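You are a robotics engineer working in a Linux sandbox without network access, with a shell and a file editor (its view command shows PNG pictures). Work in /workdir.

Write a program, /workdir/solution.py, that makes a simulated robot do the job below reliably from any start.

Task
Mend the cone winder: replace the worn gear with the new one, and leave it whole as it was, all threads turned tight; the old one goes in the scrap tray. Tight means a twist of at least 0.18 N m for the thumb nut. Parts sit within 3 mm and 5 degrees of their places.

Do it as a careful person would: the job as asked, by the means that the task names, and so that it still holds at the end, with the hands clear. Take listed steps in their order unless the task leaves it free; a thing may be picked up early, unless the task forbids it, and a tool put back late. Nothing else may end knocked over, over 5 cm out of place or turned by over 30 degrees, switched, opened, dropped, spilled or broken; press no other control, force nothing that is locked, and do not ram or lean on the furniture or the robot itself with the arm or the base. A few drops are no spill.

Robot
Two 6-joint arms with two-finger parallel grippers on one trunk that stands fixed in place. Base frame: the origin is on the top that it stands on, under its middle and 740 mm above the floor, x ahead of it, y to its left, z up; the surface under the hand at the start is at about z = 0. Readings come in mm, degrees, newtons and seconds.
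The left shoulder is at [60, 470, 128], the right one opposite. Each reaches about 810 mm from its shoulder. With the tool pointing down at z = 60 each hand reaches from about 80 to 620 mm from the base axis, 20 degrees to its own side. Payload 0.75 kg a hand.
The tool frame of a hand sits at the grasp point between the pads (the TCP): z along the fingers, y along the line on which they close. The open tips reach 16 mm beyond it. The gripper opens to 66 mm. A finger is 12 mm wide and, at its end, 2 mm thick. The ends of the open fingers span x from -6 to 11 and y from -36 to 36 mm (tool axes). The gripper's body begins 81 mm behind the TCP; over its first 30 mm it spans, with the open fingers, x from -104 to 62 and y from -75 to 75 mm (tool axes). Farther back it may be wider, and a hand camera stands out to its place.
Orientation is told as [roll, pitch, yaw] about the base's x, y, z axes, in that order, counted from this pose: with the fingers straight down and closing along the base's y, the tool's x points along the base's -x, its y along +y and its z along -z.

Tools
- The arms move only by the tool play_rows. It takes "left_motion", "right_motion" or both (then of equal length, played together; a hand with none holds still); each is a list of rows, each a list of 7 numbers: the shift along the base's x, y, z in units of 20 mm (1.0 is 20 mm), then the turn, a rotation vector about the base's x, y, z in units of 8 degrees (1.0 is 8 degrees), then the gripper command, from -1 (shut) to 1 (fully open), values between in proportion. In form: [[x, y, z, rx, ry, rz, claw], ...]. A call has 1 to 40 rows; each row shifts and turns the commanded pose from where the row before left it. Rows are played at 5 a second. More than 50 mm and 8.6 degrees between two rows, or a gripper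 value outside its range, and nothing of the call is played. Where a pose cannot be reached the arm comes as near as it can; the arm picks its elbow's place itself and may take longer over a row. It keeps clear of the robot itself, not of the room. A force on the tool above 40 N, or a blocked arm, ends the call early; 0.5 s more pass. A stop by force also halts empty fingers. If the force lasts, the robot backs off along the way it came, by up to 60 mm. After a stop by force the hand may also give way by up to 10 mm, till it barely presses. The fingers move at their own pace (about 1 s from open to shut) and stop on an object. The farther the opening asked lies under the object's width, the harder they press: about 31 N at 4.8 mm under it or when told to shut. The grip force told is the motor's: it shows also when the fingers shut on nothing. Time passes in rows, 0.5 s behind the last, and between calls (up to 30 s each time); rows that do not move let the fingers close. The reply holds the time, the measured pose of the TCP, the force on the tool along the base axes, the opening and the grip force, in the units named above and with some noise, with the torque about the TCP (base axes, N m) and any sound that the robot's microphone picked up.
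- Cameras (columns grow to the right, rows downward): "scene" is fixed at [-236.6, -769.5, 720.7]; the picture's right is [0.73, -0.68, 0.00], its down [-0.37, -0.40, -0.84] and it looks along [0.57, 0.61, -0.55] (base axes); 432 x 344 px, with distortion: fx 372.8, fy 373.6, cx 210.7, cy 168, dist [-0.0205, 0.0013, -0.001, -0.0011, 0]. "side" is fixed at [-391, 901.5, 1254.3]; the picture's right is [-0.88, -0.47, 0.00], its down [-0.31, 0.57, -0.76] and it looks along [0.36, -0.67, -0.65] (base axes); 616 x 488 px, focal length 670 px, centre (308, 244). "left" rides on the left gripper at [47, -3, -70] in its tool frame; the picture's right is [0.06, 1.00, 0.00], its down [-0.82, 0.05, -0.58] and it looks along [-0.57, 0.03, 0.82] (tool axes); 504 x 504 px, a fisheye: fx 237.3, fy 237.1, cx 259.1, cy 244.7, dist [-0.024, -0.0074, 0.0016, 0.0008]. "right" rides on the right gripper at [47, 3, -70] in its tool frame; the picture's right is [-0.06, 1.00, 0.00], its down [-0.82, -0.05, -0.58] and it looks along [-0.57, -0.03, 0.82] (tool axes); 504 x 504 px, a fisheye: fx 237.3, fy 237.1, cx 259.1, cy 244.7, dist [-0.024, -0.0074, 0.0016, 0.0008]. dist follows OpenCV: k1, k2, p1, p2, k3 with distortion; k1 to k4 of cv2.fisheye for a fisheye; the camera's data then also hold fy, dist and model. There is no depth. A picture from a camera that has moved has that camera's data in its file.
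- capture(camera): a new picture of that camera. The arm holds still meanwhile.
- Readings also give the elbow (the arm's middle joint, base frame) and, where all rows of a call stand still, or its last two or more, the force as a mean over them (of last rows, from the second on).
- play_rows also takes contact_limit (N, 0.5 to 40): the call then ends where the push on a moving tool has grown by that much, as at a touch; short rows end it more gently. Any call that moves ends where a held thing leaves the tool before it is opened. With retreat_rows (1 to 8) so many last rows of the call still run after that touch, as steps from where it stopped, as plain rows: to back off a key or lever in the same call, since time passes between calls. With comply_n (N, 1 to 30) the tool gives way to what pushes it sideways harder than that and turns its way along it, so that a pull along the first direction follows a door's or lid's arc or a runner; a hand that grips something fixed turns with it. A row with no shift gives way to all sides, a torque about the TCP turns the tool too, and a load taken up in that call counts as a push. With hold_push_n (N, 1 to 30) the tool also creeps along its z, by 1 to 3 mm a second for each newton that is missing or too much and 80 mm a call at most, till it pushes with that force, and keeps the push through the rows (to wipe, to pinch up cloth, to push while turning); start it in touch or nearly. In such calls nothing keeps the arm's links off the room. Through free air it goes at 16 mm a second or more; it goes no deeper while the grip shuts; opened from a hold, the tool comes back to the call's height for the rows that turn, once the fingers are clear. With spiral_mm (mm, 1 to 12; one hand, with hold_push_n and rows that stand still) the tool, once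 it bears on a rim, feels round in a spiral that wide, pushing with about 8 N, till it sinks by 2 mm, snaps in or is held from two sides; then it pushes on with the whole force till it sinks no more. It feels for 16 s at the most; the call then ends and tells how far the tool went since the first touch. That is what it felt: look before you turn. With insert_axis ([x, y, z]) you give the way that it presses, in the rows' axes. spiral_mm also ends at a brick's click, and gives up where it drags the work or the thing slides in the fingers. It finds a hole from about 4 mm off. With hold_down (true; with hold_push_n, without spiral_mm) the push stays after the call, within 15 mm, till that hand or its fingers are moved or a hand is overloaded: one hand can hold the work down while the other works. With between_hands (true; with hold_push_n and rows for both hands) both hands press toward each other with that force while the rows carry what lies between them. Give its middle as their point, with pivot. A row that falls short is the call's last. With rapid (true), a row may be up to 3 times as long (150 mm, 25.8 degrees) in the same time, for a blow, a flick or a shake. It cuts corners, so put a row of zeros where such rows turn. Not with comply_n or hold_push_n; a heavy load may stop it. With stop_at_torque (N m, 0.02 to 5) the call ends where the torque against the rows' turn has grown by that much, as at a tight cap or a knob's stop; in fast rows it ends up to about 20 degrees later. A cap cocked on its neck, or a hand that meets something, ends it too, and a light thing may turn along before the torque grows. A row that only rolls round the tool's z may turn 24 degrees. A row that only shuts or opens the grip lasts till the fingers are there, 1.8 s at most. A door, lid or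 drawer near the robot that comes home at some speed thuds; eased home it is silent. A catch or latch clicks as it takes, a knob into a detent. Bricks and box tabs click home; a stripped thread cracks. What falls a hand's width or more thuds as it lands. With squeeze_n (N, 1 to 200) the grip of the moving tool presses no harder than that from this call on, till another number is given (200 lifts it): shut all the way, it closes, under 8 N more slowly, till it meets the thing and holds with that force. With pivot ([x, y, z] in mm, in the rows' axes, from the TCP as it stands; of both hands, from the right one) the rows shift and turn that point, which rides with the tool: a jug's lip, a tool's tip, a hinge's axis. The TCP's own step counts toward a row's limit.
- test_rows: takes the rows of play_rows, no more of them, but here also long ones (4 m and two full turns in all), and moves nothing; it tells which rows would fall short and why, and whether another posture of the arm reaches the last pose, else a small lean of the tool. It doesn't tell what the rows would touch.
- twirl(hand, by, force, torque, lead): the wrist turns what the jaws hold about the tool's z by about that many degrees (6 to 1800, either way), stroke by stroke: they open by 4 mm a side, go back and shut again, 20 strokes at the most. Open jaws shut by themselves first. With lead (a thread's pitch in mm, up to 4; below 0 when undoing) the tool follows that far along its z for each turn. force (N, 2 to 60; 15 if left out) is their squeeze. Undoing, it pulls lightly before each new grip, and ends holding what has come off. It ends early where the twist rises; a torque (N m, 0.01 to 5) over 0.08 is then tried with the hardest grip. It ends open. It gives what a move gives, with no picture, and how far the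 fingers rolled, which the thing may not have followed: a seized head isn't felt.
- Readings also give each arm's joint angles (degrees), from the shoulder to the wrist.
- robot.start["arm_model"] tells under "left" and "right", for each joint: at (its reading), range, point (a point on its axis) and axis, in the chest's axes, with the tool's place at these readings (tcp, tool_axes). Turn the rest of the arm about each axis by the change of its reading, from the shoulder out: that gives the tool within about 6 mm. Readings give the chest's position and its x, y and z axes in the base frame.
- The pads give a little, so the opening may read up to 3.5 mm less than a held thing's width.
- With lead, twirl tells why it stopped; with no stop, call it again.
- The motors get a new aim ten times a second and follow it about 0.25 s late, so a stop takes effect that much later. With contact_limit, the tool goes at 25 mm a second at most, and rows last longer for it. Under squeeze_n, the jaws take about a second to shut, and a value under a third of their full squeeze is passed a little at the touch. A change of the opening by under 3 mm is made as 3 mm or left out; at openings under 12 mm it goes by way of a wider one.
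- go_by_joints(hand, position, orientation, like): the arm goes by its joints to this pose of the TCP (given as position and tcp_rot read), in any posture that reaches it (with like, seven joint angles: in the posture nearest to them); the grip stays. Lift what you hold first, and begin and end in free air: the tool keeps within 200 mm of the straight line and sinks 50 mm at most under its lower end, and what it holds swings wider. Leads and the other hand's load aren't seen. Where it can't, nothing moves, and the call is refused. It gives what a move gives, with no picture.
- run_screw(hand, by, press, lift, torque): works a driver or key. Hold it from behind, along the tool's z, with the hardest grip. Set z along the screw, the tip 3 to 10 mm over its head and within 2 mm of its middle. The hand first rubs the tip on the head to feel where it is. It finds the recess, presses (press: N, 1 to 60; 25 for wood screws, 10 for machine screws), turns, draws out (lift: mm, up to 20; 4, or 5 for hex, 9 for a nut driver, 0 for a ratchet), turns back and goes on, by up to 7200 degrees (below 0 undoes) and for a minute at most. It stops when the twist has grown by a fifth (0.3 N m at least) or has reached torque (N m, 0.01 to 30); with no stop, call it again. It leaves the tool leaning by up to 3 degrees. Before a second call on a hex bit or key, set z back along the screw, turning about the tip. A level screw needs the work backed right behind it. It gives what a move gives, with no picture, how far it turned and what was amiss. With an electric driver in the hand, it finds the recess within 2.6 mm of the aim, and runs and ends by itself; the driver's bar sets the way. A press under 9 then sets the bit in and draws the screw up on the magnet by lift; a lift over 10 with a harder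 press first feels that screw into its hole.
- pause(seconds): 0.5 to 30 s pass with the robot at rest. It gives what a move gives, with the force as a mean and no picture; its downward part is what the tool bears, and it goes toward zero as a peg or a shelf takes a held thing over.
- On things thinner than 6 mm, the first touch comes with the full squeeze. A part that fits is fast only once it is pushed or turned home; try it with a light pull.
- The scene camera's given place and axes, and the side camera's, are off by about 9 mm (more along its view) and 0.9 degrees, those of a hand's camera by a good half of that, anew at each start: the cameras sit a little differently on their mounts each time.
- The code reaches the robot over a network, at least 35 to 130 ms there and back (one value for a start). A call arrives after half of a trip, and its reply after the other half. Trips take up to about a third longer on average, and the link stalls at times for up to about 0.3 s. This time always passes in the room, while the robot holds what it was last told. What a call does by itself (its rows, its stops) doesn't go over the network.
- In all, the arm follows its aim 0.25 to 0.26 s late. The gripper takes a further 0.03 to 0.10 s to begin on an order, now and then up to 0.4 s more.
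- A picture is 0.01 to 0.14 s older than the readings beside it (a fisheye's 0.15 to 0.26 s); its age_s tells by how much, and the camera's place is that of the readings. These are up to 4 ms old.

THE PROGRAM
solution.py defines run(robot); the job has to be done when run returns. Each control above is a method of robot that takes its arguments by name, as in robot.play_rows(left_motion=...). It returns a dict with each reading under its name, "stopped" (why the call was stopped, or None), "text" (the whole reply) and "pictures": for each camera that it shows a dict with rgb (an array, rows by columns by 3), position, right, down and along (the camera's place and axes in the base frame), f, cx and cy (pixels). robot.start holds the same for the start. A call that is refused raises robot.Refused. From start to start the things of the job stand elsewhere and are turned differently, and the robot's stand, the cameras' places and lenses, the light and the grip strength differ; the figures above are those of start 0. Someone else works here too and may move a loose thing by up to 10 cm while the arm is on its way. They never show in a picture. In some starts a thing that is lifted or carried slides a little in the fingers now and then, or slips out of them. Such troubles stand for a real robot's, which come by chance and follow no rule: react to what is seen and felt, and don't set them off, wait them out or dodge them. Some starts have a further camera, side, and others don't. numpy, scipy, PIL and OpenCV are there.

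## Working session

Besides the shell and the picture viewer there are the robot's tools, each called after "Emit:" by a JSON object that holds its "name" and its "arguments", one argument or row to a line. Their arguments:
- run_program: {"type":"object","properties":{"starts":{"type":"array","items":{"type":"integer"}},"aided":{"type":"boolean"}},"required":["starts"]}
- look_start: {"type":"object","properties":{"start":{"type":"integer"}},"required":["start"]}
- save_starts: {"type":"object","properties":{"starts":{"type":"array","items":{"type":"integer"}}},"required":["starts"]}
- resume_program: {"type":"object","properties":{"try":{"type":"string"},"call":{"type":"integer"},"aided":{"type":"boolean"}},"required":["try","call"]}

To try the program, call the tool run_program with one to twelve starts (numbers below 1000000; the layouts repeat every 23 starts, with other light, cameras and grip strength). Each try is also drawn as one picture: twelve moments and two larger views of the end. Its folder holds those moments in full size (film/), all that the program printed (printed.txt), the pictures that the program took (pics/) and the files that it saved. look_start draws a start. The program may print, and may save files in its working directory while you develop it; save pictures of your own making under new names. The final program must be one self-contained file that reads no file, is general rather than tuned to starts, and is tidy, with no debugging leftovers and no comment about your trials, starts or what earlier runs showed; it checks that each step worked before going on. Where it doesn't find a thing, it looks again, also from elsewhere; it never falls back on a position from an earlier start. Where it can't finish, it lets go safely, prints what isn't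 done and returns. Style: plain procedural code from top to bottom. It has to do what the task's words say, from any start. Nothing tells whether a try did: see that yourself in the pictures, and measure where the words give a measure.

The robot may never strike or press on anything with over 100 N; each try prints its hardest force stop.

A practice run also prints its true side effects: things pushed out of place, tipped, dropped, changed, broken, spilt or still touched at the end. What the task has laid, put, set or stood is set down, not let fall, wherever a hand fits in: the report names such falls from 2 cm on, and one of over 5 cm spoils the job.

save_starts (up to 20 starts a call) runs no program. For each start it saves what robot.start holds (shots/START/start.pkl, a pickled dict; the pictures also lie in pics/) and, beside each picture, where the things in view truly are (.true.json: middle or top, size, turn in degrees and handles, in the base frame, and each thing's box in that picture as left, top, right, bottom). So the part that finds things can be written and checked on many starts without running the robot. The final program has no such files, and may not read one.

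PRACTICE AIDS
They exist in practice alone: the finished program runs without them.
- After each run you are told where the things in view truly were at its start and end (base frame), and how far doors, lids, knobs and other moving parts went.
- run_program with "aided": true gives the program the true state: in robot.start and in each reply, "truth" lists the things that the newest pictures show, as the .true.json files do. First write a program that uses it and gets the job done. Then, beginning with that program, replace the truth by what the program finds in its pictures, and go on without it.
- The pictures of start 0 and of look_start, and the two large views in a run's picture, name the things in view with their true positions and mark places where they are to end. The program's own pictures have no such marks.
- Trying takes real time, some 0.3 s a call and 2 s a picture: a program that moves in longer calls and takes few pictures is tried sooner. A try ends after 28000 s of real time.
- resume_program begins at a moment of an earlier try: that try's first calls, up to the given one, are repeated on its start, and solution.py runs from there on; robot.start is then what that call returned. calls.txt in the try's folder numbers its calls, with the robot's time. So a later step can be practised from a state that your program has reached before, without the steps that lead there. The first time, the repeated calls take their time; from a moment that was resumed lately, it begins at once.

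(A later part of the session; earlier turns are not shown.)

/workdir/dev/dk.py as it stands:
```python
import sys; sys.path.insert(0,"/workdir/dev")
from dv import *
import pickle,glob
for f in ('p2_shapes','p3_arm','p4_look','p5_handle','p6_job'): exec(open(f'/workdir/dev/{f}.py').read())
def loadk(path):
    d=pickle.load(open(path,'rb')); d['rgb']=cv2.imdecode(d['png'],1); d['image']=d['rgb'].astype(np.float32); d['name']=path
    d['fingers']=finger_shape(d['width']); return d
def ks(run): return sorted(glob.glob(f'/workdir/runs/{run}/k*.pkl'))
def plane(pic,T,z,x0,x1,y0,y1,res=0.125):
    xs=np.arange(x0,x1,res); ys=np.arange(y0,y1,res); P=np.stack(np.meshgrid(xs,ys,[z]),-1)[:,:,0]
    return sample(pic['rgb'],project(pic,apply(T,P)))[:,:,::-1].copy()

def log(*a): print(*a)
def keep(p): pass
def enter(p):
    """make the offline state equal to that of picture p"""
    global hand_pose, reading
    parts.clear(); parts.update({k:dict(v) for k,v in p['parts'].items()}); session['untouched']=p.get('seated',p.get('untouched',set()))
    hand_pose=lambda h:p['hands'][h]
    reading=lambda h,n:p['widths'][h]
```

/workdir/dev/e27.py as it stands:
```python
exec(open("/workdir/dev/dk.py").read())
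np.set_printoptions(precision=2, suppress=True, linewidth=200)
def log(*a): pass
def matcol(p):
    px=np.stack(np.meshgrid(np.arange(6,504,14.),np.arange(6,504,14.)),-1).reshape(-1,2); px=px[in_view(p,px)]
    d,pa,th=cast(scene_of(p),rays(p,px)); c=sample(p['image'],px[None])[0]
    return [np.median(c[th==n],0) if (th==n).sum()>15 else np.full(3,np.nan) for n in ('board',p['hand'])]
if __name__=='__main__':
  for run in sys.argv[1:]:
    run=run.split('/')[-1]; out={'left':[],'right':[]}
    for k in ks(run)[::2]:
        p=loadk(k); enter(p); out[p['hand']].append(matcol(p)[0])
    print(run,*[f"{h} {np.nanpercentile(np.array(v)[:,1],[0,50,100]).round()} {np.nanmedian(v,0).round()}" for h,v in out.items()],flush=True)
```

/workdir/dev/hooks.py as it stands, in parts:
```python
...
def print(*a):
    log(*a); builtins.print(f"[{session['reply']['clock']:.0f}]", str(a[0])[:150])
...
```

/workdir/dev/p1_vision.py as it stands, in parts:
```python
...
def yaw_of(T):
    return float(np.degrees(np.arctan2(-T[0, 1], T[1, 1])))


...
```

Emit:
{"name": "run_program", "arguments": {
  "starts": [633]
}}

```text
start 633: the program ran to its end; ended at 326 s after 111 calls; force stops 0; side effects: none; picture: runs/061_start633/film.png
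truly, at the start (base frame, mm): drive gear middle [255.0, 82.0, 58.0], turned -90.0 degrees; spindle gear middle [255.0, -40.0, 58.0], turned -90.0 degrees; new gear middle [210.0, -172.0, 23.0], turned -22.0 degrees; bridge plate middle [255.0, 30.0, 62.0], turned -90.0 degrees; thumb nut middle [255.0, 10.0, 75.0], turned -90.0 degrees; winding head middle [255.0, -40.0, 104.0], turned -90.0 degrees; winder crank middle [255.0, 99.0, 96.0], turned -90.0 degrees; worn gear middle [255.0, 10.0, 44.0], turned -84.0 degrees; scrap tray top [270.0, -340.0, 15.0], turned -90.0 degrees; cone winder base middle [255.0, 30.0, 44.0], turned -90.0 degrees; cone winder project board middle [320.0, -70.0, 6.0], turned -90.0 degrees; scrap tray middle [270.0, -340.0, 22.0], turned -90.0 degrees; blue t-shirt middle [422.0, 421.0, 34.0], its own corners (two of the hem, then the upper outer ends) [[422.0, 352.0, 2.0], [422.0, 409.0, 1.0], [516.0, 450.0, 1.0], [340.0, 362.0, 5.0]], the middle of its top edge [427.0, 512.0, 2.0], 21% lying open; cone winder leaflet middle [575.0, -397.0, 133.0], turned -89.0 degrees; paper tape roll middle [650.0, 220.0, 8.0], turned -90.0 degrees; ribbon reel middle [640.0, 315.0, 11.0], turned -20.0 degrees
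truly, at the end (base frame, mm): drive gear middle [255.0, 82.0, 58.0], turned -90.0 degrees; spindle gear middle [255.0, -40.0, 58.0], turned -90.0 degrees; new gear middle [210.0, -172.0, 23.0], turned -22.0 degrees; bridge plate middle [255.0, 30.0, 62.0], turned -90.0 degrees; thumb nut middle [255.0, 10.0, 75.0], turned -90.0 degrees; winding head middle [255.0, -40.0, 104.0], turned -90.0 degrees; winder crank middle [255.0, 99.0, 96.0], turned -90.0 degrees; worn gear middle [255.0, 10.0, 44.0], turned -84.0 degrees; scrap tray top [270.0, -340.0, 15.0], turned -90.0 degrees; scrap tray middle [270.0, -340.0, 22.0], turned -90.0 degrees; cone winder project board middle [320.0, -70.0, 6.0], turned -90.0 degrees; cone winder base middle [255.0, 30.0, 44.0], turned -90.0 degrees; blue t-shirt middle [422.0, 421.0, 34.0], its own corners (two of the hem, then the upper outer ends) [[422.0, 352.0, 2.0], [422.0, 409.0, 1.0], [516.0, 450.0, 1.0], [340.0, 362.0, 5.0]], the middle of its top edge [427.0, 512.0, 2.0], 21% lying open; cone winder leaflet middle [575.0, -397.0, 133.0], turned -89.0 degrees; ribbon reel middle [640.0, 315.0, 11.0], turned -20.0 degrees; paper tape roll middle [650.0, 220.0, 8.0], turned -90.0 degrees
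[136] Looking from elsewhere, as the way is out of the right arm's reach
[252] Looking from elsewhere, as the way is out of the left arm's reach
[326] Stopped, as the new gear was not found. Not done: find the new gear; find the scrap tray; take the head off; take the crank off; take the nut off; tak
```

```bash
cd /workdir && cut -c1-175 runs/061_start633/log.txt | grep -v travel | head -48; python3 - <<'EOF'
__name__='x'
exec(open('/workdir/dev/e27.py').read())
for k in ks('061_start633'):
    p=loadk(k); enter(p); m,f=matcol(p); g=p['image'].mean(2); r=np.hypot(*np.meshgrid(np.arange(504)-p['cx'],np.arange(504)-p['cy']))<245
    print(k.split('_')[-1],p['hand'],m.round(),f.round(),round(float(g[r].mean())),round(yaw_of(p['hands'][p['hand']])),p['hands'][p['hand']][:3,3].round())
EOF
```

```text
[17] mount right 1.0 [-0.49  5.72  7.39 -0.11 -0.   -0.1 ]
[27] look right bo236/250 ba205/242 br127/142 nu93/101 he64/70 cr110/115 [ 10.49 -13.17   3.98   1.44   2.66   2.19] [ 17. -54. 198.] [ 0.05 -0.02 -0.02] [0. 0. 0.]
[31] look right bo211/218 ba187/198 br115/118 nu85/95 he64/65 cr37/37 [-0.2  -0.66  0.09  0.13 -0.07  0.05] [ 20. -70. 191.] [-0.06 -0.   -0.03] [ 0.02 -0.01 -0.  ]
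[35] look right bo259/267 ba208/243 br127/134 nu77/86 he55/57 cr91/94 [ 1.01 -0.88  0.34  0.04  0.86  0.27] [ -0. -91. 193.] [-0.08 -0.03 -0.01] [ 0.   -0.01 -0.01]
[44] look right bo188/194 ba173/200 br95/105 nu81/84 he83/84 cr96/114 [-0.03  0.67 -0.33  0.    0.2   0.05] [ -1. -70. 185.] [-0.02 -0.06  0.03] [-0.03 -0.01 -0.01]
[50] look right bo121/129 ba189/223 br85/131 nu92/102 he66/84 cr120/120 [ 0.13 -0.51  1.18 -0.13  0.03 -0.01] [  1. -80. 186.] [-0.12  0.02 -0.  ] [-0.02 -0.02 -0.  ]
[73] mount left 1.0 [ 1.65  0.19 -4.69 -0.02 -0.03 -0.38]
[82] look left bo201/205 ba236/236 br128/131 nu84/102 he68/89 cr102/102 [ 2.05  4.62 -4.28 -1.88  0.12  2.32] [ 15.  36. 218.] [ 0.01  0.08 -0.02] [-0.04 -0.01 -0.01]
[88] look left bo235/253 ba233/235 br114/115 nu67/85 he88/102 cr68/77 [-0.88 -0.78  0.21  0.03  0.06  0.11] [  2.  60. 189.] [-0.12 -0.   -0.01] [-0.03  0.   -0.01]
[96] look left bo179/179 ba215/215 br108/109 nu77/92 he69/69 cr94/94 [ 0.    1.02  0.01 -0.09  0.05  0.03] [ 20.  60. 187.] [-0.06  0.09  0.02] [-0.04  0.   -0.01]
[101] look left bo190/199 ba239/239 br111/113 nu87/92 he88/90 cr100/100 [-0.32  0.38 -0.22 -0.07  0.16  0.06] [  1.  41. 174.] [-0.04  0.09 -0.  ] [-0.04  0.01 -0.  ]
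[101] STATE 1 100.6
[101] STEP 2 find new gear
[110] look right bo137/144 ba1/1 br0/0 nu0/0 he0/0 cr0/0 [ 0.59 -0.41  0.26 -0.04  0.01  0.07] [ -15. -243.  131.] [-0.01 -0.03 -0.  ] [-0.04  0.01 -0.  ]
[114] look right bo106/106 ba0/0 br0/0 nu0/0 he0/0 cr0/0 [ 0.08 -0.7   0.2   0.1  -0.02  0.09] [  26. -363.  130.] [-0.03  0.01 -0.  ] [-0.03  0.01 -0.  ]
[114] search new gear 0.59 [ -89.04 -277.13   14.44] [-0.    0.26 -0.97] 0 0.0 [ -88.65 -277.53   14.41] [ 0.01  0.26 -0.97]
[114] search new gear 0.59 [ -89.04 -277.13   16.3 ] [ 0.    0.59 -0.81] 1 0.01 [ -88.87 -277.15   16.29] [-0.02  0.59 -0.81]
[114] search new gear 0.58 [ -89.03 -277.03   14.  ] [-0.    0.2  -0.98] 1 0.01 [ -89.06 -276.99   14.  ] [-0.01  0.2  -0.98]
[114] search new gear 0.58 [ -89.03 -277.03   16.84] [ 0.19  0.59 -0.79] 0 0.0 [ -89.19 -277.01   16.85] [ 0.13  0.6  -0.79]
[114] search new gear 0.57 [ -91.09 -276.67   14.  ] [ 0.    0.2  -0.98] 0 0.0 [ -91.09 -276.67   14.  ] [ 0.01  0.2  -0.98]
[114] search new gear 0.57 [ -89.03 -277.03   14.  ] [ 0.    0.2  -0.98] 0 0.0 [ -89.03 -277.03   14.  ] [ 0.    0.2  -0.98]
[114] search new gear 0.57 [ -89.03 -277.03   16.82] [-0.19  0.59 -0.79] 1 0.01 [ -88.94 -277.04   16.82] [-0.19  0.59 -0.79]
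[114] search new gear 0.56 [ -92.98 -278.33   14.44] [ 0.    0.26 -0.97] 0 0.0 [ -92.98 -278.33   14.44] [-0.02  0.26 -0.97]
[114] search new gear 0.55 [ -91.09 -276.67   14.  ] [-0.    0.2  -0.98] 2 0.01 [ -91.51 -276.29   14.03] [-0.    0.2  -0.98]
[114] search new gear 0.55 [ -95.08 -277.85   14.  ] [-0.    0.2  -0.98] 0 0.0 [ -94.97 -277.64   13.99] [ 0.    0.2  -0.98]
[114] search new gear 0.55 [ -97.21 -277.04   12.05] [ 0.  0. -1.] 0 0.0 [ -97.21 -277.04   12.05] [ 0.  0. -1.]
[118] look right bo68/99 ba0/0 br0/0 nu0/0 he0/0 cr0/0 [ 0.91 -0.01  0.07  0.01 -0.08 -0.17] [ -82. -311.  131.] [-0.04  0.   -0.  ] [-0.04  0.   -0.  ]
[118] search new gear 0.52 [-113.03 -206.77   14.44] [-0.    0.26 -0.97] 6 0.02 [-114.08 -207.54   14.42] [-0.02  0.26 -0.97]
[118] search new gear 0.52 [-112.83 -208.54   14.  ] [-0.    0.2  -0.98] 9 0.03 [-112.65 -208.73   14.  ] [-0.01  0.2  -0.98]
[118] search new gear 0.52 [-111.33 -208.49   14.  ] [ 0.    0.2  -0.98] 4 0.02 [-111.34 -208.66   13.99] [-0.01  0.2  -0.98]
[118] search new gear 0.51 [-111.33 -208.54   14.44] [-0.    0.26 -0.97] 7 0.03 [-111.24 -209.55   14.42] [ 0.    0.26 -0.97]
[118] search new gear 0.51 [-114.34 -208.59   14.  ] [ 0.    0.2  -0.98] 2 0.01 [-114.09 -208.33   14.  ] [ 0.01  0.2  -0.98]
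[118] search new gear 0.51 [-112.85 -208.31   12.05] [ 0.  0. -1.] 7 0.03 [-111.88 -208.7    12.05] [ 0. -0. -1.]
[118] search new gear 0.51 [-114.34 -208.59   14.  ] [-0.    0.2  -0.98] 2 0.01 [-113.81 -208.91   13.99] [-0.01  0.2  -0.98]
[118] search new gear 0.51 [-112.83 -208.54   14.  ] [-0.    0.2  -0.98] 8 0.03 [-112.74 -209.12   13.98] [ 0.01  0.2  -0.98]
[122] look right bo93/116 ba0/0 br0/0 nu0/0 he0/0 cr0/0 [ 0.67 -0.05  0.04 -0.04 -0.04  0.07] [-107. -242.  131.] [-0.04  0.   -0.  ] [-0.04  0.   -0.  ]
[122] search new gear 0.57 [-244.01 -237.76   14.  ] [-0.    0.2  -0.98] 0 0.0 [-244.01 -237.76   14.  ] [-0.02  0.2  -0.98]
[122] search new gear 0.56 [-244.01 -237.76   14.  ] [ 0.    0.2  -0.98] 0 0.0 [-244.01 -237.76   14.  ] [ 0.    0.2  -0.98]
[122] search new gear 0.56 [-243.99 -237.81   14.44] [-0.    0.26 -0.97] 0 0.0 [-243.99 -237.81   14.44] [-0.02  0.26 -0.97]
[122] search new gear 0.55 [-243.8  -235.79   14.  ] [ 0.    0.2  -0.98] 0 0.0 [-243.8  -235.79   14.  ] [ 0.    0.2  -0.98]
[122] search new gear 0.55 [-243.99 -237.81   14.44] [ 0.    0.26 -0.97] 0 0.0 [-243.99 -237.81   14.44] [-0.01  0.26 -0.97]
[122] search new gear 0.53 [-243.8  -235.79   14.  ] [-0.    0.2  -0.98] 0 0.0 [-243.8  -235.79   14.  ] [-0.01  0.2  -0.98]
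[122] search new gear 0.53 [-243.8  -235.79   14.  ] [-0.    0.2  -0.98] 0 0.0 [-243.8  -235.79   14.  ] [-0.02  0.2  -0.98]
[122] search new gear 0.53 [-244.12 -237.53   12.05] [ 0.  0. -1.] 0 0.0 [-244.12 -237.53   12.05] [-0.  0. -1.]
[126] look right bo119/156 ba4/4 br0/0 nu0/0 he0/0 cr0/0 [ 0.23  0.03  0.67 -0.06 -0.04  0.15] [-216. -258.  131.] [-0.19 -0.05 -0.06] [-0.02  0.01 -0.  ]
[126] search new gear 0.51 [-260.54 -132.71   12.05] [0. 0. 1.] 0 0.0 [-260.54 -132.71   12.05] [-0. -0.  1.]
[126] search new gear 0.5 [-261.33 -143.25   14.44] [-0.    0.26 -0.97] 0 0.0 [-261.33 -143.25   14.44] [ 0.01  0.26 -0.97]
[126] search new gear 0.5 [-258.33 -141.29   14.  ] [-0.    0.2  -0.98] 0 0.0 [-258.33 -141.29   14.  ] [-0.01  0.2  -0.98]
0.pkl right [130. 136. 135.] [42. 39. 37.] 114 -40 [ 20. -69. 200.]
1.pkl right [178. 183. 180.] [70. 65. 59.] 154 0 [ 19. -71. 201.]
2.pkl right [165. 172. 170.] [60. 56. 52.] 141 40 [ 21. -69. 200.]
3.pkl left [164. 170. 168.] [86. 84. 77.] 153 -40 [ 20.  40. 213.]
4.pkl left [164. 170. 168.] [78. 76. 73.] 153 0 [ 19.  40. 213.]
5.pkl left [170. 177. 176.] [75. 73. 68.] 150 40 [ 21.  40. 215.]
6.pkl right [233. 248. 251.] [96. 94. 89.] 190 -80 [ -14. -244.  132.]
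7.pkl right [204. 204. 202.] [110. 110. 106.] 157 -80 [  26. -364.  130.]
8.pkl right [244. 253. 254.] [97. 96. 92.] 186 -80 [ -82. -311.  131.]
9.pkl right [228. 241. 245.] [97. 95. 91.] 182 -80 [-107. -242.  131.]
10.pkl right [222. 214. 220.] [95. 89. 85.] 185 -34 [-216. -258.  131.]
11.pkl right [227. 232. 232.] [83. 76. 69.] 180 -35 [-232. -155.  128.]
12.pkl right [227. 241. 244.] [101.  98.  93.] 179 -80 [-115.  -99.  131.]
13.pkl right [246. 255. 255.] [94. 94. 88.] 196 -80 [ 136. -184.  130.]
14.pkl right [230. 246. 250.] [101.  98.  92.] 187 -30 [ -80. -109.  131.]
15.pkl right [204. 219. 222.] [77. 76. 73.] 170 -80 [107. -34. 134.]
16.pkl right [187. 203. 206.] [70. 69. 66.] 162 10 [ 48.  -7. 130.]
17.pkl right [236. 251. 253.] [94. 90. 84.] 181 -125 [-55. -76. 130.]
18.pkl right [217. 234. 238.] [86. 82. 80.] 168 -125 [-86. -90. 129.]
19.pkl right [214. 214. 218.] [86. 84. 78.] 158 -80 [-103. -363.  131.]
20.pkl left [167. 173. 173.] [67. 63. 60.] 136 90 [-20. 244. 128.]
21.pkl left [144. 150. 150.] [61. 57. 54.] 119 90 [-106.  185.  127.]
22.pkl left [nan nan nan] [69. 65. 60.] 141 135 [-266.  147.  128.]
23.pkl left [nan nan nan] [76. 74. 71.] 130 90 [-257.  118.  128.]
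24.pkl left [nan nan nan] [80. 77. 72.] 139 90 [-293.  126.  130.]
25.pkl left [nan nan nan] [83. 81. 78.] 144 90 [-268.  138.  129.]
26.pkl left [170. 177. 177.] [74. 72. 67.] 133 -180 [-14. 331. 128.]
27.pkl left [171. 178. 177.] [62. 59. 56.] 129 90 [ 75. 399. 153.]
28.pkl left [nan nan nan] [61. 59. 55.] 118 90 [264. 474. 152.]
29.pkl left [nan nan nan] [57. 55. 51.] 108 90 [204. 515. 153.]
30.pkl left [171. 179. 177.] [68. 65. 61.] 143 90 [131. 183. 127.]
31.pkl left [148. 154. 154.] [70. 67. 63.] 127 90 [-111.  124.  129.]
32.pkl left [176. 183. 182.] [71. 68. 62.] 144 90 [100.  36. 127.]
33.pkl left [157. 163. 163.] [57. 55. 53.] 113 90 [-111.  366.  129.]
```

```bash
cd /workdir && ls && ls dev && wc -l dev/p*.py
```

```text
dev
pics
runs
shots
solution.py
start0
v
b5.py
b6.py
b7.py
ba.py
bdrop.py
bedge.py
crop.py
dk.py
drop.py
dv.py
e1.py
e10.py
e11.py
e12.py
e13.py
e14.py
e15.py
e16.py
e17.py
e18.py
e19.py
e2.py
e20.py
e21.py
e22.py
e23.py
e24.py
e25.py
e26.py
e27.py
e3.py
e4.py
e5.py
e6.py
e7.py
e8.py
e9.py
final.py
fitfing.py
fitworld.py
geo.py
held.py
hooks.py
kin.py
lg.sh
lib0.py
lost.py
m3.py
mk.sh
mont.py
mounts.pkl
old
p1_vision.py
p2_shapes.py
p3_arm.py
p4_look.py
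p5_handle.py
p6_job.py
sag.py
showk.py
stiff.py
tq.py
tr.py
world.pkl
x_common.py
  325 dev/p1_vision.py
  107 dev/p2_shapes.py
  316 dev/p3_arm.py
  477 dev/p4_look.py
  437 dev/p5_handle.py
  318 dev/p6_job.py
 1980 total
```

```bash
cd /workdir && cat dev/p1*.py
```

```text
"""Mends the cone winder: takes off its head, crank, thumb nut and bridge, puts the worn gear in the scrap tray, fits
the new gear and builds the winder up again.

The arms' readings are off, so outlines of the known shapes are fitted to the hand cameras' pictures. That tells where
the hands truly are, where the parts lie and how they sit in the fingers. The steps are listed at the end of the file.
"""
import time
from collections import namedtuple

import cv2
import numpy as np
from scipy.spatial.transform import Rotation

# ---------------------------------------------------------------- poses (4 x 4, mm and degrees)

Y, Z = np.eye(3)[1:]


def pose(shift=(0, 0, 0), turn=(0, 0, 0)):
    T = np.eye(4)
    T[:3, :3] = Rotation.from_rotvec(np.array(turn, float), degrees=True).as_matrix()
    T[:3, 3] = shift
    return T


def inv(T):
    return np.linalg.inv(T)


def apply(T, points):
    return np.asarray(points, float) @ T[:3, :3].T + T[:3, 3]


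def turn_of(T):
    return Rotation.from_matrix(T[:3, :3]).as_rotvec(degrees=True)


def yaw_of(T):
    return float(np.degrees(np.arctan2(-T[0, 1], T[1, 1])))


def gap(A, B):
    """The shift and the turn, in the common frame's axes, that take pose A to pose B."""
    return np.r_[B[:3, 3] - A[:3, 3], turn_of(B @ inv(A))]


def moved(T, step):
    """Pose T shifted by step[:3] and turned about its own origin by step[3:], in the outer frame's axes."""
    out = pose(turn=step[3:]) @ T if len(step) > 3 else T.copy()
    out[:3, 3] = T[:3, 3] + step[:3]
    return out


def lowest(T, points):
    return apply(T, points)[:, 2].min()


def raised(T, height):
    return moved(T, height * Z)


def angle_between(a, b):
    return float(np.degrees(np.arctan2(size(np.cross(a, b)), a @ b)))


def wrapped(angle):
    return (angle + 180) % 360 - 180


def size(v):
    return float(np.linalg.norm(v))


def unit(v):
    return v / (np.linalg.norm(v, axis=-1, keepdims=True) + 1e-12)


# ---------------------------------------------------------------- the fisheye cameras


def camera_pose(pic):
    T = np.eye(4)
    u, _, v = np.linalg.svd(np.stack([pic["right"], pic["down"], pic["along"]], 1))
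    T[:3, :3], T[:3, 3] = u @ v, pic["position"]
    return T


def lens(pic, angle):
    k, a = pic["dist"], angle * angle
    return 1 + a * (k[0] + a * (k[1] + a * (k[2] + a * k[3])))


def project(pic, points):
    off = np.hypot(points[..., 0], points[..., 1]) + 1e-9
    angle = np.arctan2(off, points[..., 2])
    scale = angle * lens(pic, angle) / off
    return points[..., :2] * scale[..., None] * [pic["f"], pic["fy"]] + [pic["cx"], pic["cy"]]


def rays(pic, pixels):
    flat = (np.asarray(pixels, float) - [pic["cx"], pic["cy"]]) / [pic["f"], pic["fy"]]
    off = np.linalg.norm(flat, axis=-1) + 1e-9
    angle = off
    for _ in range(5):
        angle = off / lens(pic, angle)
    return np.concatenate([flat * (np.sin(angle) / off)[..., None], np.cos(angle)[..., None]], -1)


def in_view(pic, pixels, margin=8):
    rows, cols = pic["rgb"].shape[:2]
    u, v = pixels[..., 0], pixels[..., 1]
    inside = (u > margin) & (v > margin) & (u < cols - margin) & (v < rows - margin)
    return inside & (np.hypot(u - pic["cx"], v - pic["cy"]) < 252 - margin)


def sample(image, pixels):
    pixels = np.ascontiguousarray(pixels, np.float32)
    return cv2.remap(image, pixels[..., 0], pixels[..., 1], cv2.INTER_CUBIC, borderMode=cv2.BORDER_REPLICATE)


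# ---------------------------------------------------------------- shapes: every thing is a list of convex solids

PAINTS = {
    "wood": (205, 170, 115), "mat": (135, 146, 150), "teal": (45, 110, 112), "black": (52, 51, 54),
    "yellow": (180, 145, 60), "steel": (185, 182, 178), "brass": (185, 155, 70), "cream": (228, 218, 190),
    "shade": (85, 90, 90), "red": (190, 58, 55), "white": (240, 240, 236), "finger": (55, 55, 56), "hole": (40, 38, 36),
}
PAINT_NUMBER = {name: number for number, name in enumerate(PAINTS)}


def solid(paint, rings, step=2.5, trust=1.0):
    """A convex solid through rings of corners (bottom to top, anticlockwise), with points along its edges."""
    V = np.array(rings, float)
    N = np.roll(V, -1, 1)
    side = unit(np.cross(N[1:] - V[:-1], V[1:] - N[:-1]))
    cap = unit(np.cross(V, N).sum(1))
    faces = np.concatenate([np.broadcast_to(-cap[0], V[:1].shape), side, np.broadcast_to(cap[-1], V[:1].shape)])
    start = np.r_[V.reshape(-1, 3), V[:-1].reshape(-1, 3)]
    span = np.r_[(N - V).reshape(-1, 3), (V[1:] - V[:-1]).reshape(-1, 3)]
    one = np.r_[faces[:-1].reshape(-1, 3), side.reshape(-1, 3)]
    two = np.r_[faces[1:].reshape(-1, 3), np.roll(side, 1, 1).reshape(-1, 3)]
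    counts = np.maximum(1, np.round(np.linalg.norm(span, axis=1) / step)).astype(int)
    edge = np.repeat(np.arange(len(span)), counts)
    share = (np.arange(len(edge)) - np.repeat(np.cumsum(counts) - counts, counts) + 0.5) / counts[edge]
    corners = V.reshape(-1, 3)
    normals = np.r_[side.reshape(-1, 3), -cap[:1], cap[-1:]]
    middle = (corners.min(0) + corners.max(0)) / 2
    return {
        "paint": PAINT_NUMBER[paint], "trust": trust, "corners": corners, "normals": normals,
        "offsets": (corners @ normals.T).max(0), "middle": middle,
        "radius": np.linalg.norm(corners - middle, axis=1).max(), "edge": edge, "share": share,
        "points": start[edge] + span[edge] * share[:, None], "along": unit(span)[edge],
        "one": one[edge], "two": two[edge],
    }


def turned(paint, profile, y=0.0, sides=32, **more):
    """A solid of revolution from (radius, height) pairs."""
    a = np.arange(sides) * 2 * np.pi / sides
    return solid(paint, [np.c_[r * np.cos(a), y + r * np.sin(a), np.full(sides, z)] for r, z in profile], **more)


def slab(paint, middle, half, corner, levels, **more):
    """A block with rounded upright edges; levels are (inset, height) pairs."""
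    rings = []
    for inset, z in levels:
        ring = []
        for quarter, signs in enumerate([(1, 1), (-1, 1), (-1, -1), (1, -1)]):
            for a in np.linspace(0, np.pi / 2, 6 if corner > 3 else 2) + quarter * np.pi / 2:
                bend = max(corner - inset, 0.05)
                xy = np.array(signs) * (np.array(half) - inset - bend) + bend * np.array([np.cos(a), np.sin(a)])
                ring.append([*(xy + middle), z])
        rings.append(ring)
    return solid(paint, rings, **more)


def filling(solids, step=4.0):
    """Points along the edges of these solids and all through them."""
    points = []
    for s in solids:
        ends = zip(s["corners"].min(0), s["corners"].max(0))
        axes = [np.linspace(low, high, int((high - low) / step) + 2) for low, high in ends]
        grid = np.stack(np.meshgrid(*axes), -1).reshape(-1, 3)
        points += [s["points"][::3], grid[(grid @ s["normals"].T < s["offsets"] + 0.1).all(1)]]
    return np.concatenate(points)


def cast(scene, directions):
    """For rays from the camera: the distance to the first solid that each meets, its paint and its thing's name.

    A scene holds, under each thing's name, its solids and its pose in the camera's frame.
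    """
    depth = np.full(len(directions), 1e6)
    paint = np.full(len(directions), PAINT_NUMBER["wood"])
    thing = np.full(len(directions), "table", object)
    for name, (solids, T) in scene.items():
        eye, local = inv(T)[:3, 3], directions @ T[:3, :3]
        for s in solids:
            to = s["middle"] - eye
            near = np.flatnonzero((local @ to) ** 2 >= to @ to - s["radius"] ** 2)
            if not len(near):
                continue
            slope = local[near] @ s["normals"].T
            reach = (s["offsets"] - s["normals"] @ eye) / np.where(np.abs(slope) < 1e-9, 1e-9, slope)
            enter = np.where(slope < 0, reach, 0).max(1)
            leave = np.where(slope >= 0, reach, 1e6).min(1)
            hit = (enter < leave) & (enter > 0) & (enter < depth[near])
            depth[near[hit]], paint[near[hit]], thing[near[hit]] = enter[hit], s["paint"], name
    return depth, paint, thing


# ---------------------------------------------------------------- fitting shapes to the edges in a picture


def tones(rgb):
    """Colours as brightness and two hue contrasts, on a scale where shading counts little."""
    c = np.log(np.maximum(np.asarray(rgb, np.float32), 0) + 12)
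    r, g, b = c[..., 0], c[..., 1], c[..., 2]
    return np.stack([0.45 * (r + g + b) / 3, r - g, 0.8 * (g - b)], -1)


PAINT_TONES = tones(list(PAINTS.values()))


def outline(pic, scene, names, clear=2.5):
    """Points on the visible outline of these things, with the change of colour expected across it."""
    rows = [np.zeros((0, 15))]
    for number, name in enumerate(names):
        solids, T = scene[name]
        eye = inv(T)[:3, 3]
        for s in solids:
            to_eye = eye - s["points"]
            rim = (((to_eye * s["one"]).sum(1) > 0) != ((to_eye * s["two"]).sum(1) > 0)) & (s["trust"] > 0)
            rows.append(np.c_[s["points"][rim], apply(T, s["points"][rim]), s["along"][rim] @ T[:3, :3].T,
                              (s["one"] + s["two"])[rim] @ T[:3, :3].T,
                              np.tile([s["paint"], s["trust"], number], (rim.sum(), 1))])
    table = np.concatenate(rows)
    table = table[in_view(pic, project(pic, table[:, 3:6]))]
    seen, owner = table[:, 3:6], table[:, 14].astype(int)
    pixels = project(pic, seen)
    way = unit(project(pic, seen + 0.1 * table[:, 6:9]) - pixels)
    normal = np.c_[way[:, 1], -way[:, 0]]
    normal *= np.sign(((project(pic, seen + 0.1 * table[:, 9:12]) - pixels) * normal).sum(1))[:, None]
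    probes = pixels + np.array([-clear, -0.5, 0.5, clear])[:, None, None] * normal
    depth, paint, thing = [a.reshape(4, -1) for a in cast(scene, rays(pic, probes).reshape(-1, 3))]
    change = PAINT_TONES[paint[2]] - PAINT_TONES[paint[1]]
    good = (thing[1] == np.array(names, object)[owner]) & (paint[1] == table[:, 12])
    good &= (paint[0] == paint[1]) & (paint[2] == paint[3])
    good &= (depth[2] > np.linalg.norm(seen, axis=1) - 3) & (np.linalg.norm(change, axis=1) > 0.07)
    return {"points": table[good, :3], "pixels": pixels[good], "normal": normal[good], "change": change[good],
            "trust": table[good, 13], "owner": owner[good], "scale": pic["f"] / np.linalg.norm(seen[good], axis=1),
            "shiny": (paint[1:3, good] == PAINT_NUMBER["brass"]).any(0)}


def find_edges(pic, edge, reach):
    """How far along its normal each outline point finds the expected edge, and how clear that edge is (0 to 1)."""
    steps = np.arange(-reach - 3, reach + 3.01, 0.5)
    profile = sample(pic["image"], edge["pixels"][:, None] + steps[None, :, None] * edge["normal"][:, None])
    strength = np.linalg.norm(edge["change"], axis=1)
    tone = tones(profile)
    jump = (tone[:, 7:-3] + tone[:, 8:-2] - tone[:, 3:-7] - tone[:, 2:-8])[:, 1:-1] / 2
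    along = (jump * unit(edge["change"])[:, None]).sum(2)
    score = (along - 0.4 * np.sqrt(np.maximum((jump ** 2).sum(2) - along ** 2, 0))) / strength[:, None]
    if reach <= 3:  # brass mirrors what is around it, so any edge that is this near will do
        score = np.maximum(score, 1.25 * edge["shiny"][:, None] * np.linalg.norm(jump, axis=2))
    best = (score * np.exp(-0.3 * (steps[6:-6] / reach) ** 2)).argmax(1)
    row = np.arange(len(best))
    clarity = np.clip(score[row, best] / 0.45, 0, 1) * (best > 0) * (best < score.shape[1] - 1)
    window = profile[row[:, None], best[:, None] + np.arange(13)]
    across = window[:, 9:11].mean(1) - window[:, 2:4].mean(1)
    grey = across.mean(1, keepdims=True)
    level = (window * (across - 0.6 * grey)[:, None]).sum(2)
    slope = np.maximum(level[:, 2:] - level[:, :-2], 0)[:, 1:-1]
    weight = np.maximum(slope - 0.5 * slope.max(1, keepdims=True), 0) + 1e-9
    offset = steps[best + 6] + (weight * np.linspace(-2, 2, 9)).sum(1) / weight.sum(1)
    return offset, np.where(clarity > 0.25, clarity, 0)


def fit(pic, scene, names, movers, reaches, vague=()):
    """Moves things of the scene till the outlines of those named lie on the picture's edges. Vague things count little.

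    Each mover is (the things that move as one, the frame that they move in, how far they may be off in its axes).
    Returns the new scene, for each name how many points of its outline fit and how many it has, and the covariance
    of the movers' free steps.
    """
    spread = np.concatenate([mover[2] for mover in movers]).astype(float)
    free, steps = np.flatnonzero(spread), np.zeros(len(spread))

    def scene_at(steps):
        out = dict(scene)
        for (things, frame, _), step in zip(movers, steps.reshape(-1, 6)):
            move = frame @ pose(step[:3], step[3:]) @ inv(frame)
            out.update({name: (out[name][0], move @ out[name][1]) for name in things})
        return out

    def misses(steps):
        now = scene_at(steps)
        T = np.array([now[name][1] for name in names])[edge["owner"]]
        seen = np.einsum("nij,nj->ni", T[:, :3, :3], edge["points"]) + T[:, :3, 3]
        return ((project(pic, seen) - goal) * edge["normal"]).sum(1)

    for reach in reaches:
        edge = outline(pic, scene_at(steps), names)
        if len(edge["points"]) < 8:
            return scene, {name: (0, 0) for name in names}, np.diag(spread[free] ** 2)
        edge["trust"] *= np.where([name in vague for name in names], 1.0 if reach > 4 else 0.03, 1.0)[edge["owner"]]
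        offset, clarity = find_edges(pic, edge, reach)
        goal = edge["pixels"] + offset[:, None] * edge["normal"]
        miss = misses(steps)
        J = np.transpose([misses(steps + 0.01 * e) - miss for e in np.eye(len(steps))[free]]) / 0.01
        for tolerance in np.maximum(reach * np.array([0.6, 0.4, 0.25, 0.15, 0.15]), 0.5):
            weight = edge["trust"] * clarity / (1 + (miss / tolerance) ** 2) ** 1.5 / (4 * tolerance) ** 2
            stiff = 1 / spread[free] ** 2
            doubt = inv(J.T @ (J * weight[:, None]) + np.diag(stiff))
            steps[free] -= doubt @ (J.T @ (weight * miss) + stiff * steps[free])
            miss = misses(steps)
    fitting = (np.abs(miss) < np.maximum(1.0, 0.55 * edge["scale"])) & (clarity > 0)
    quality = {name: (fitting[edge["owner"] == n].sum(), (edge["owner"] == n).sum()) for n, name in enumerate(names)}
    return scene_at(steps), quality, doubt


def tally(quality, *names):
    """How many points on the outlines of these things fit, and their share of all."""
    count, total = np.sum([quality[name] for name in names], axis=0)
    return int(count), float(count / max(total, 1))
```

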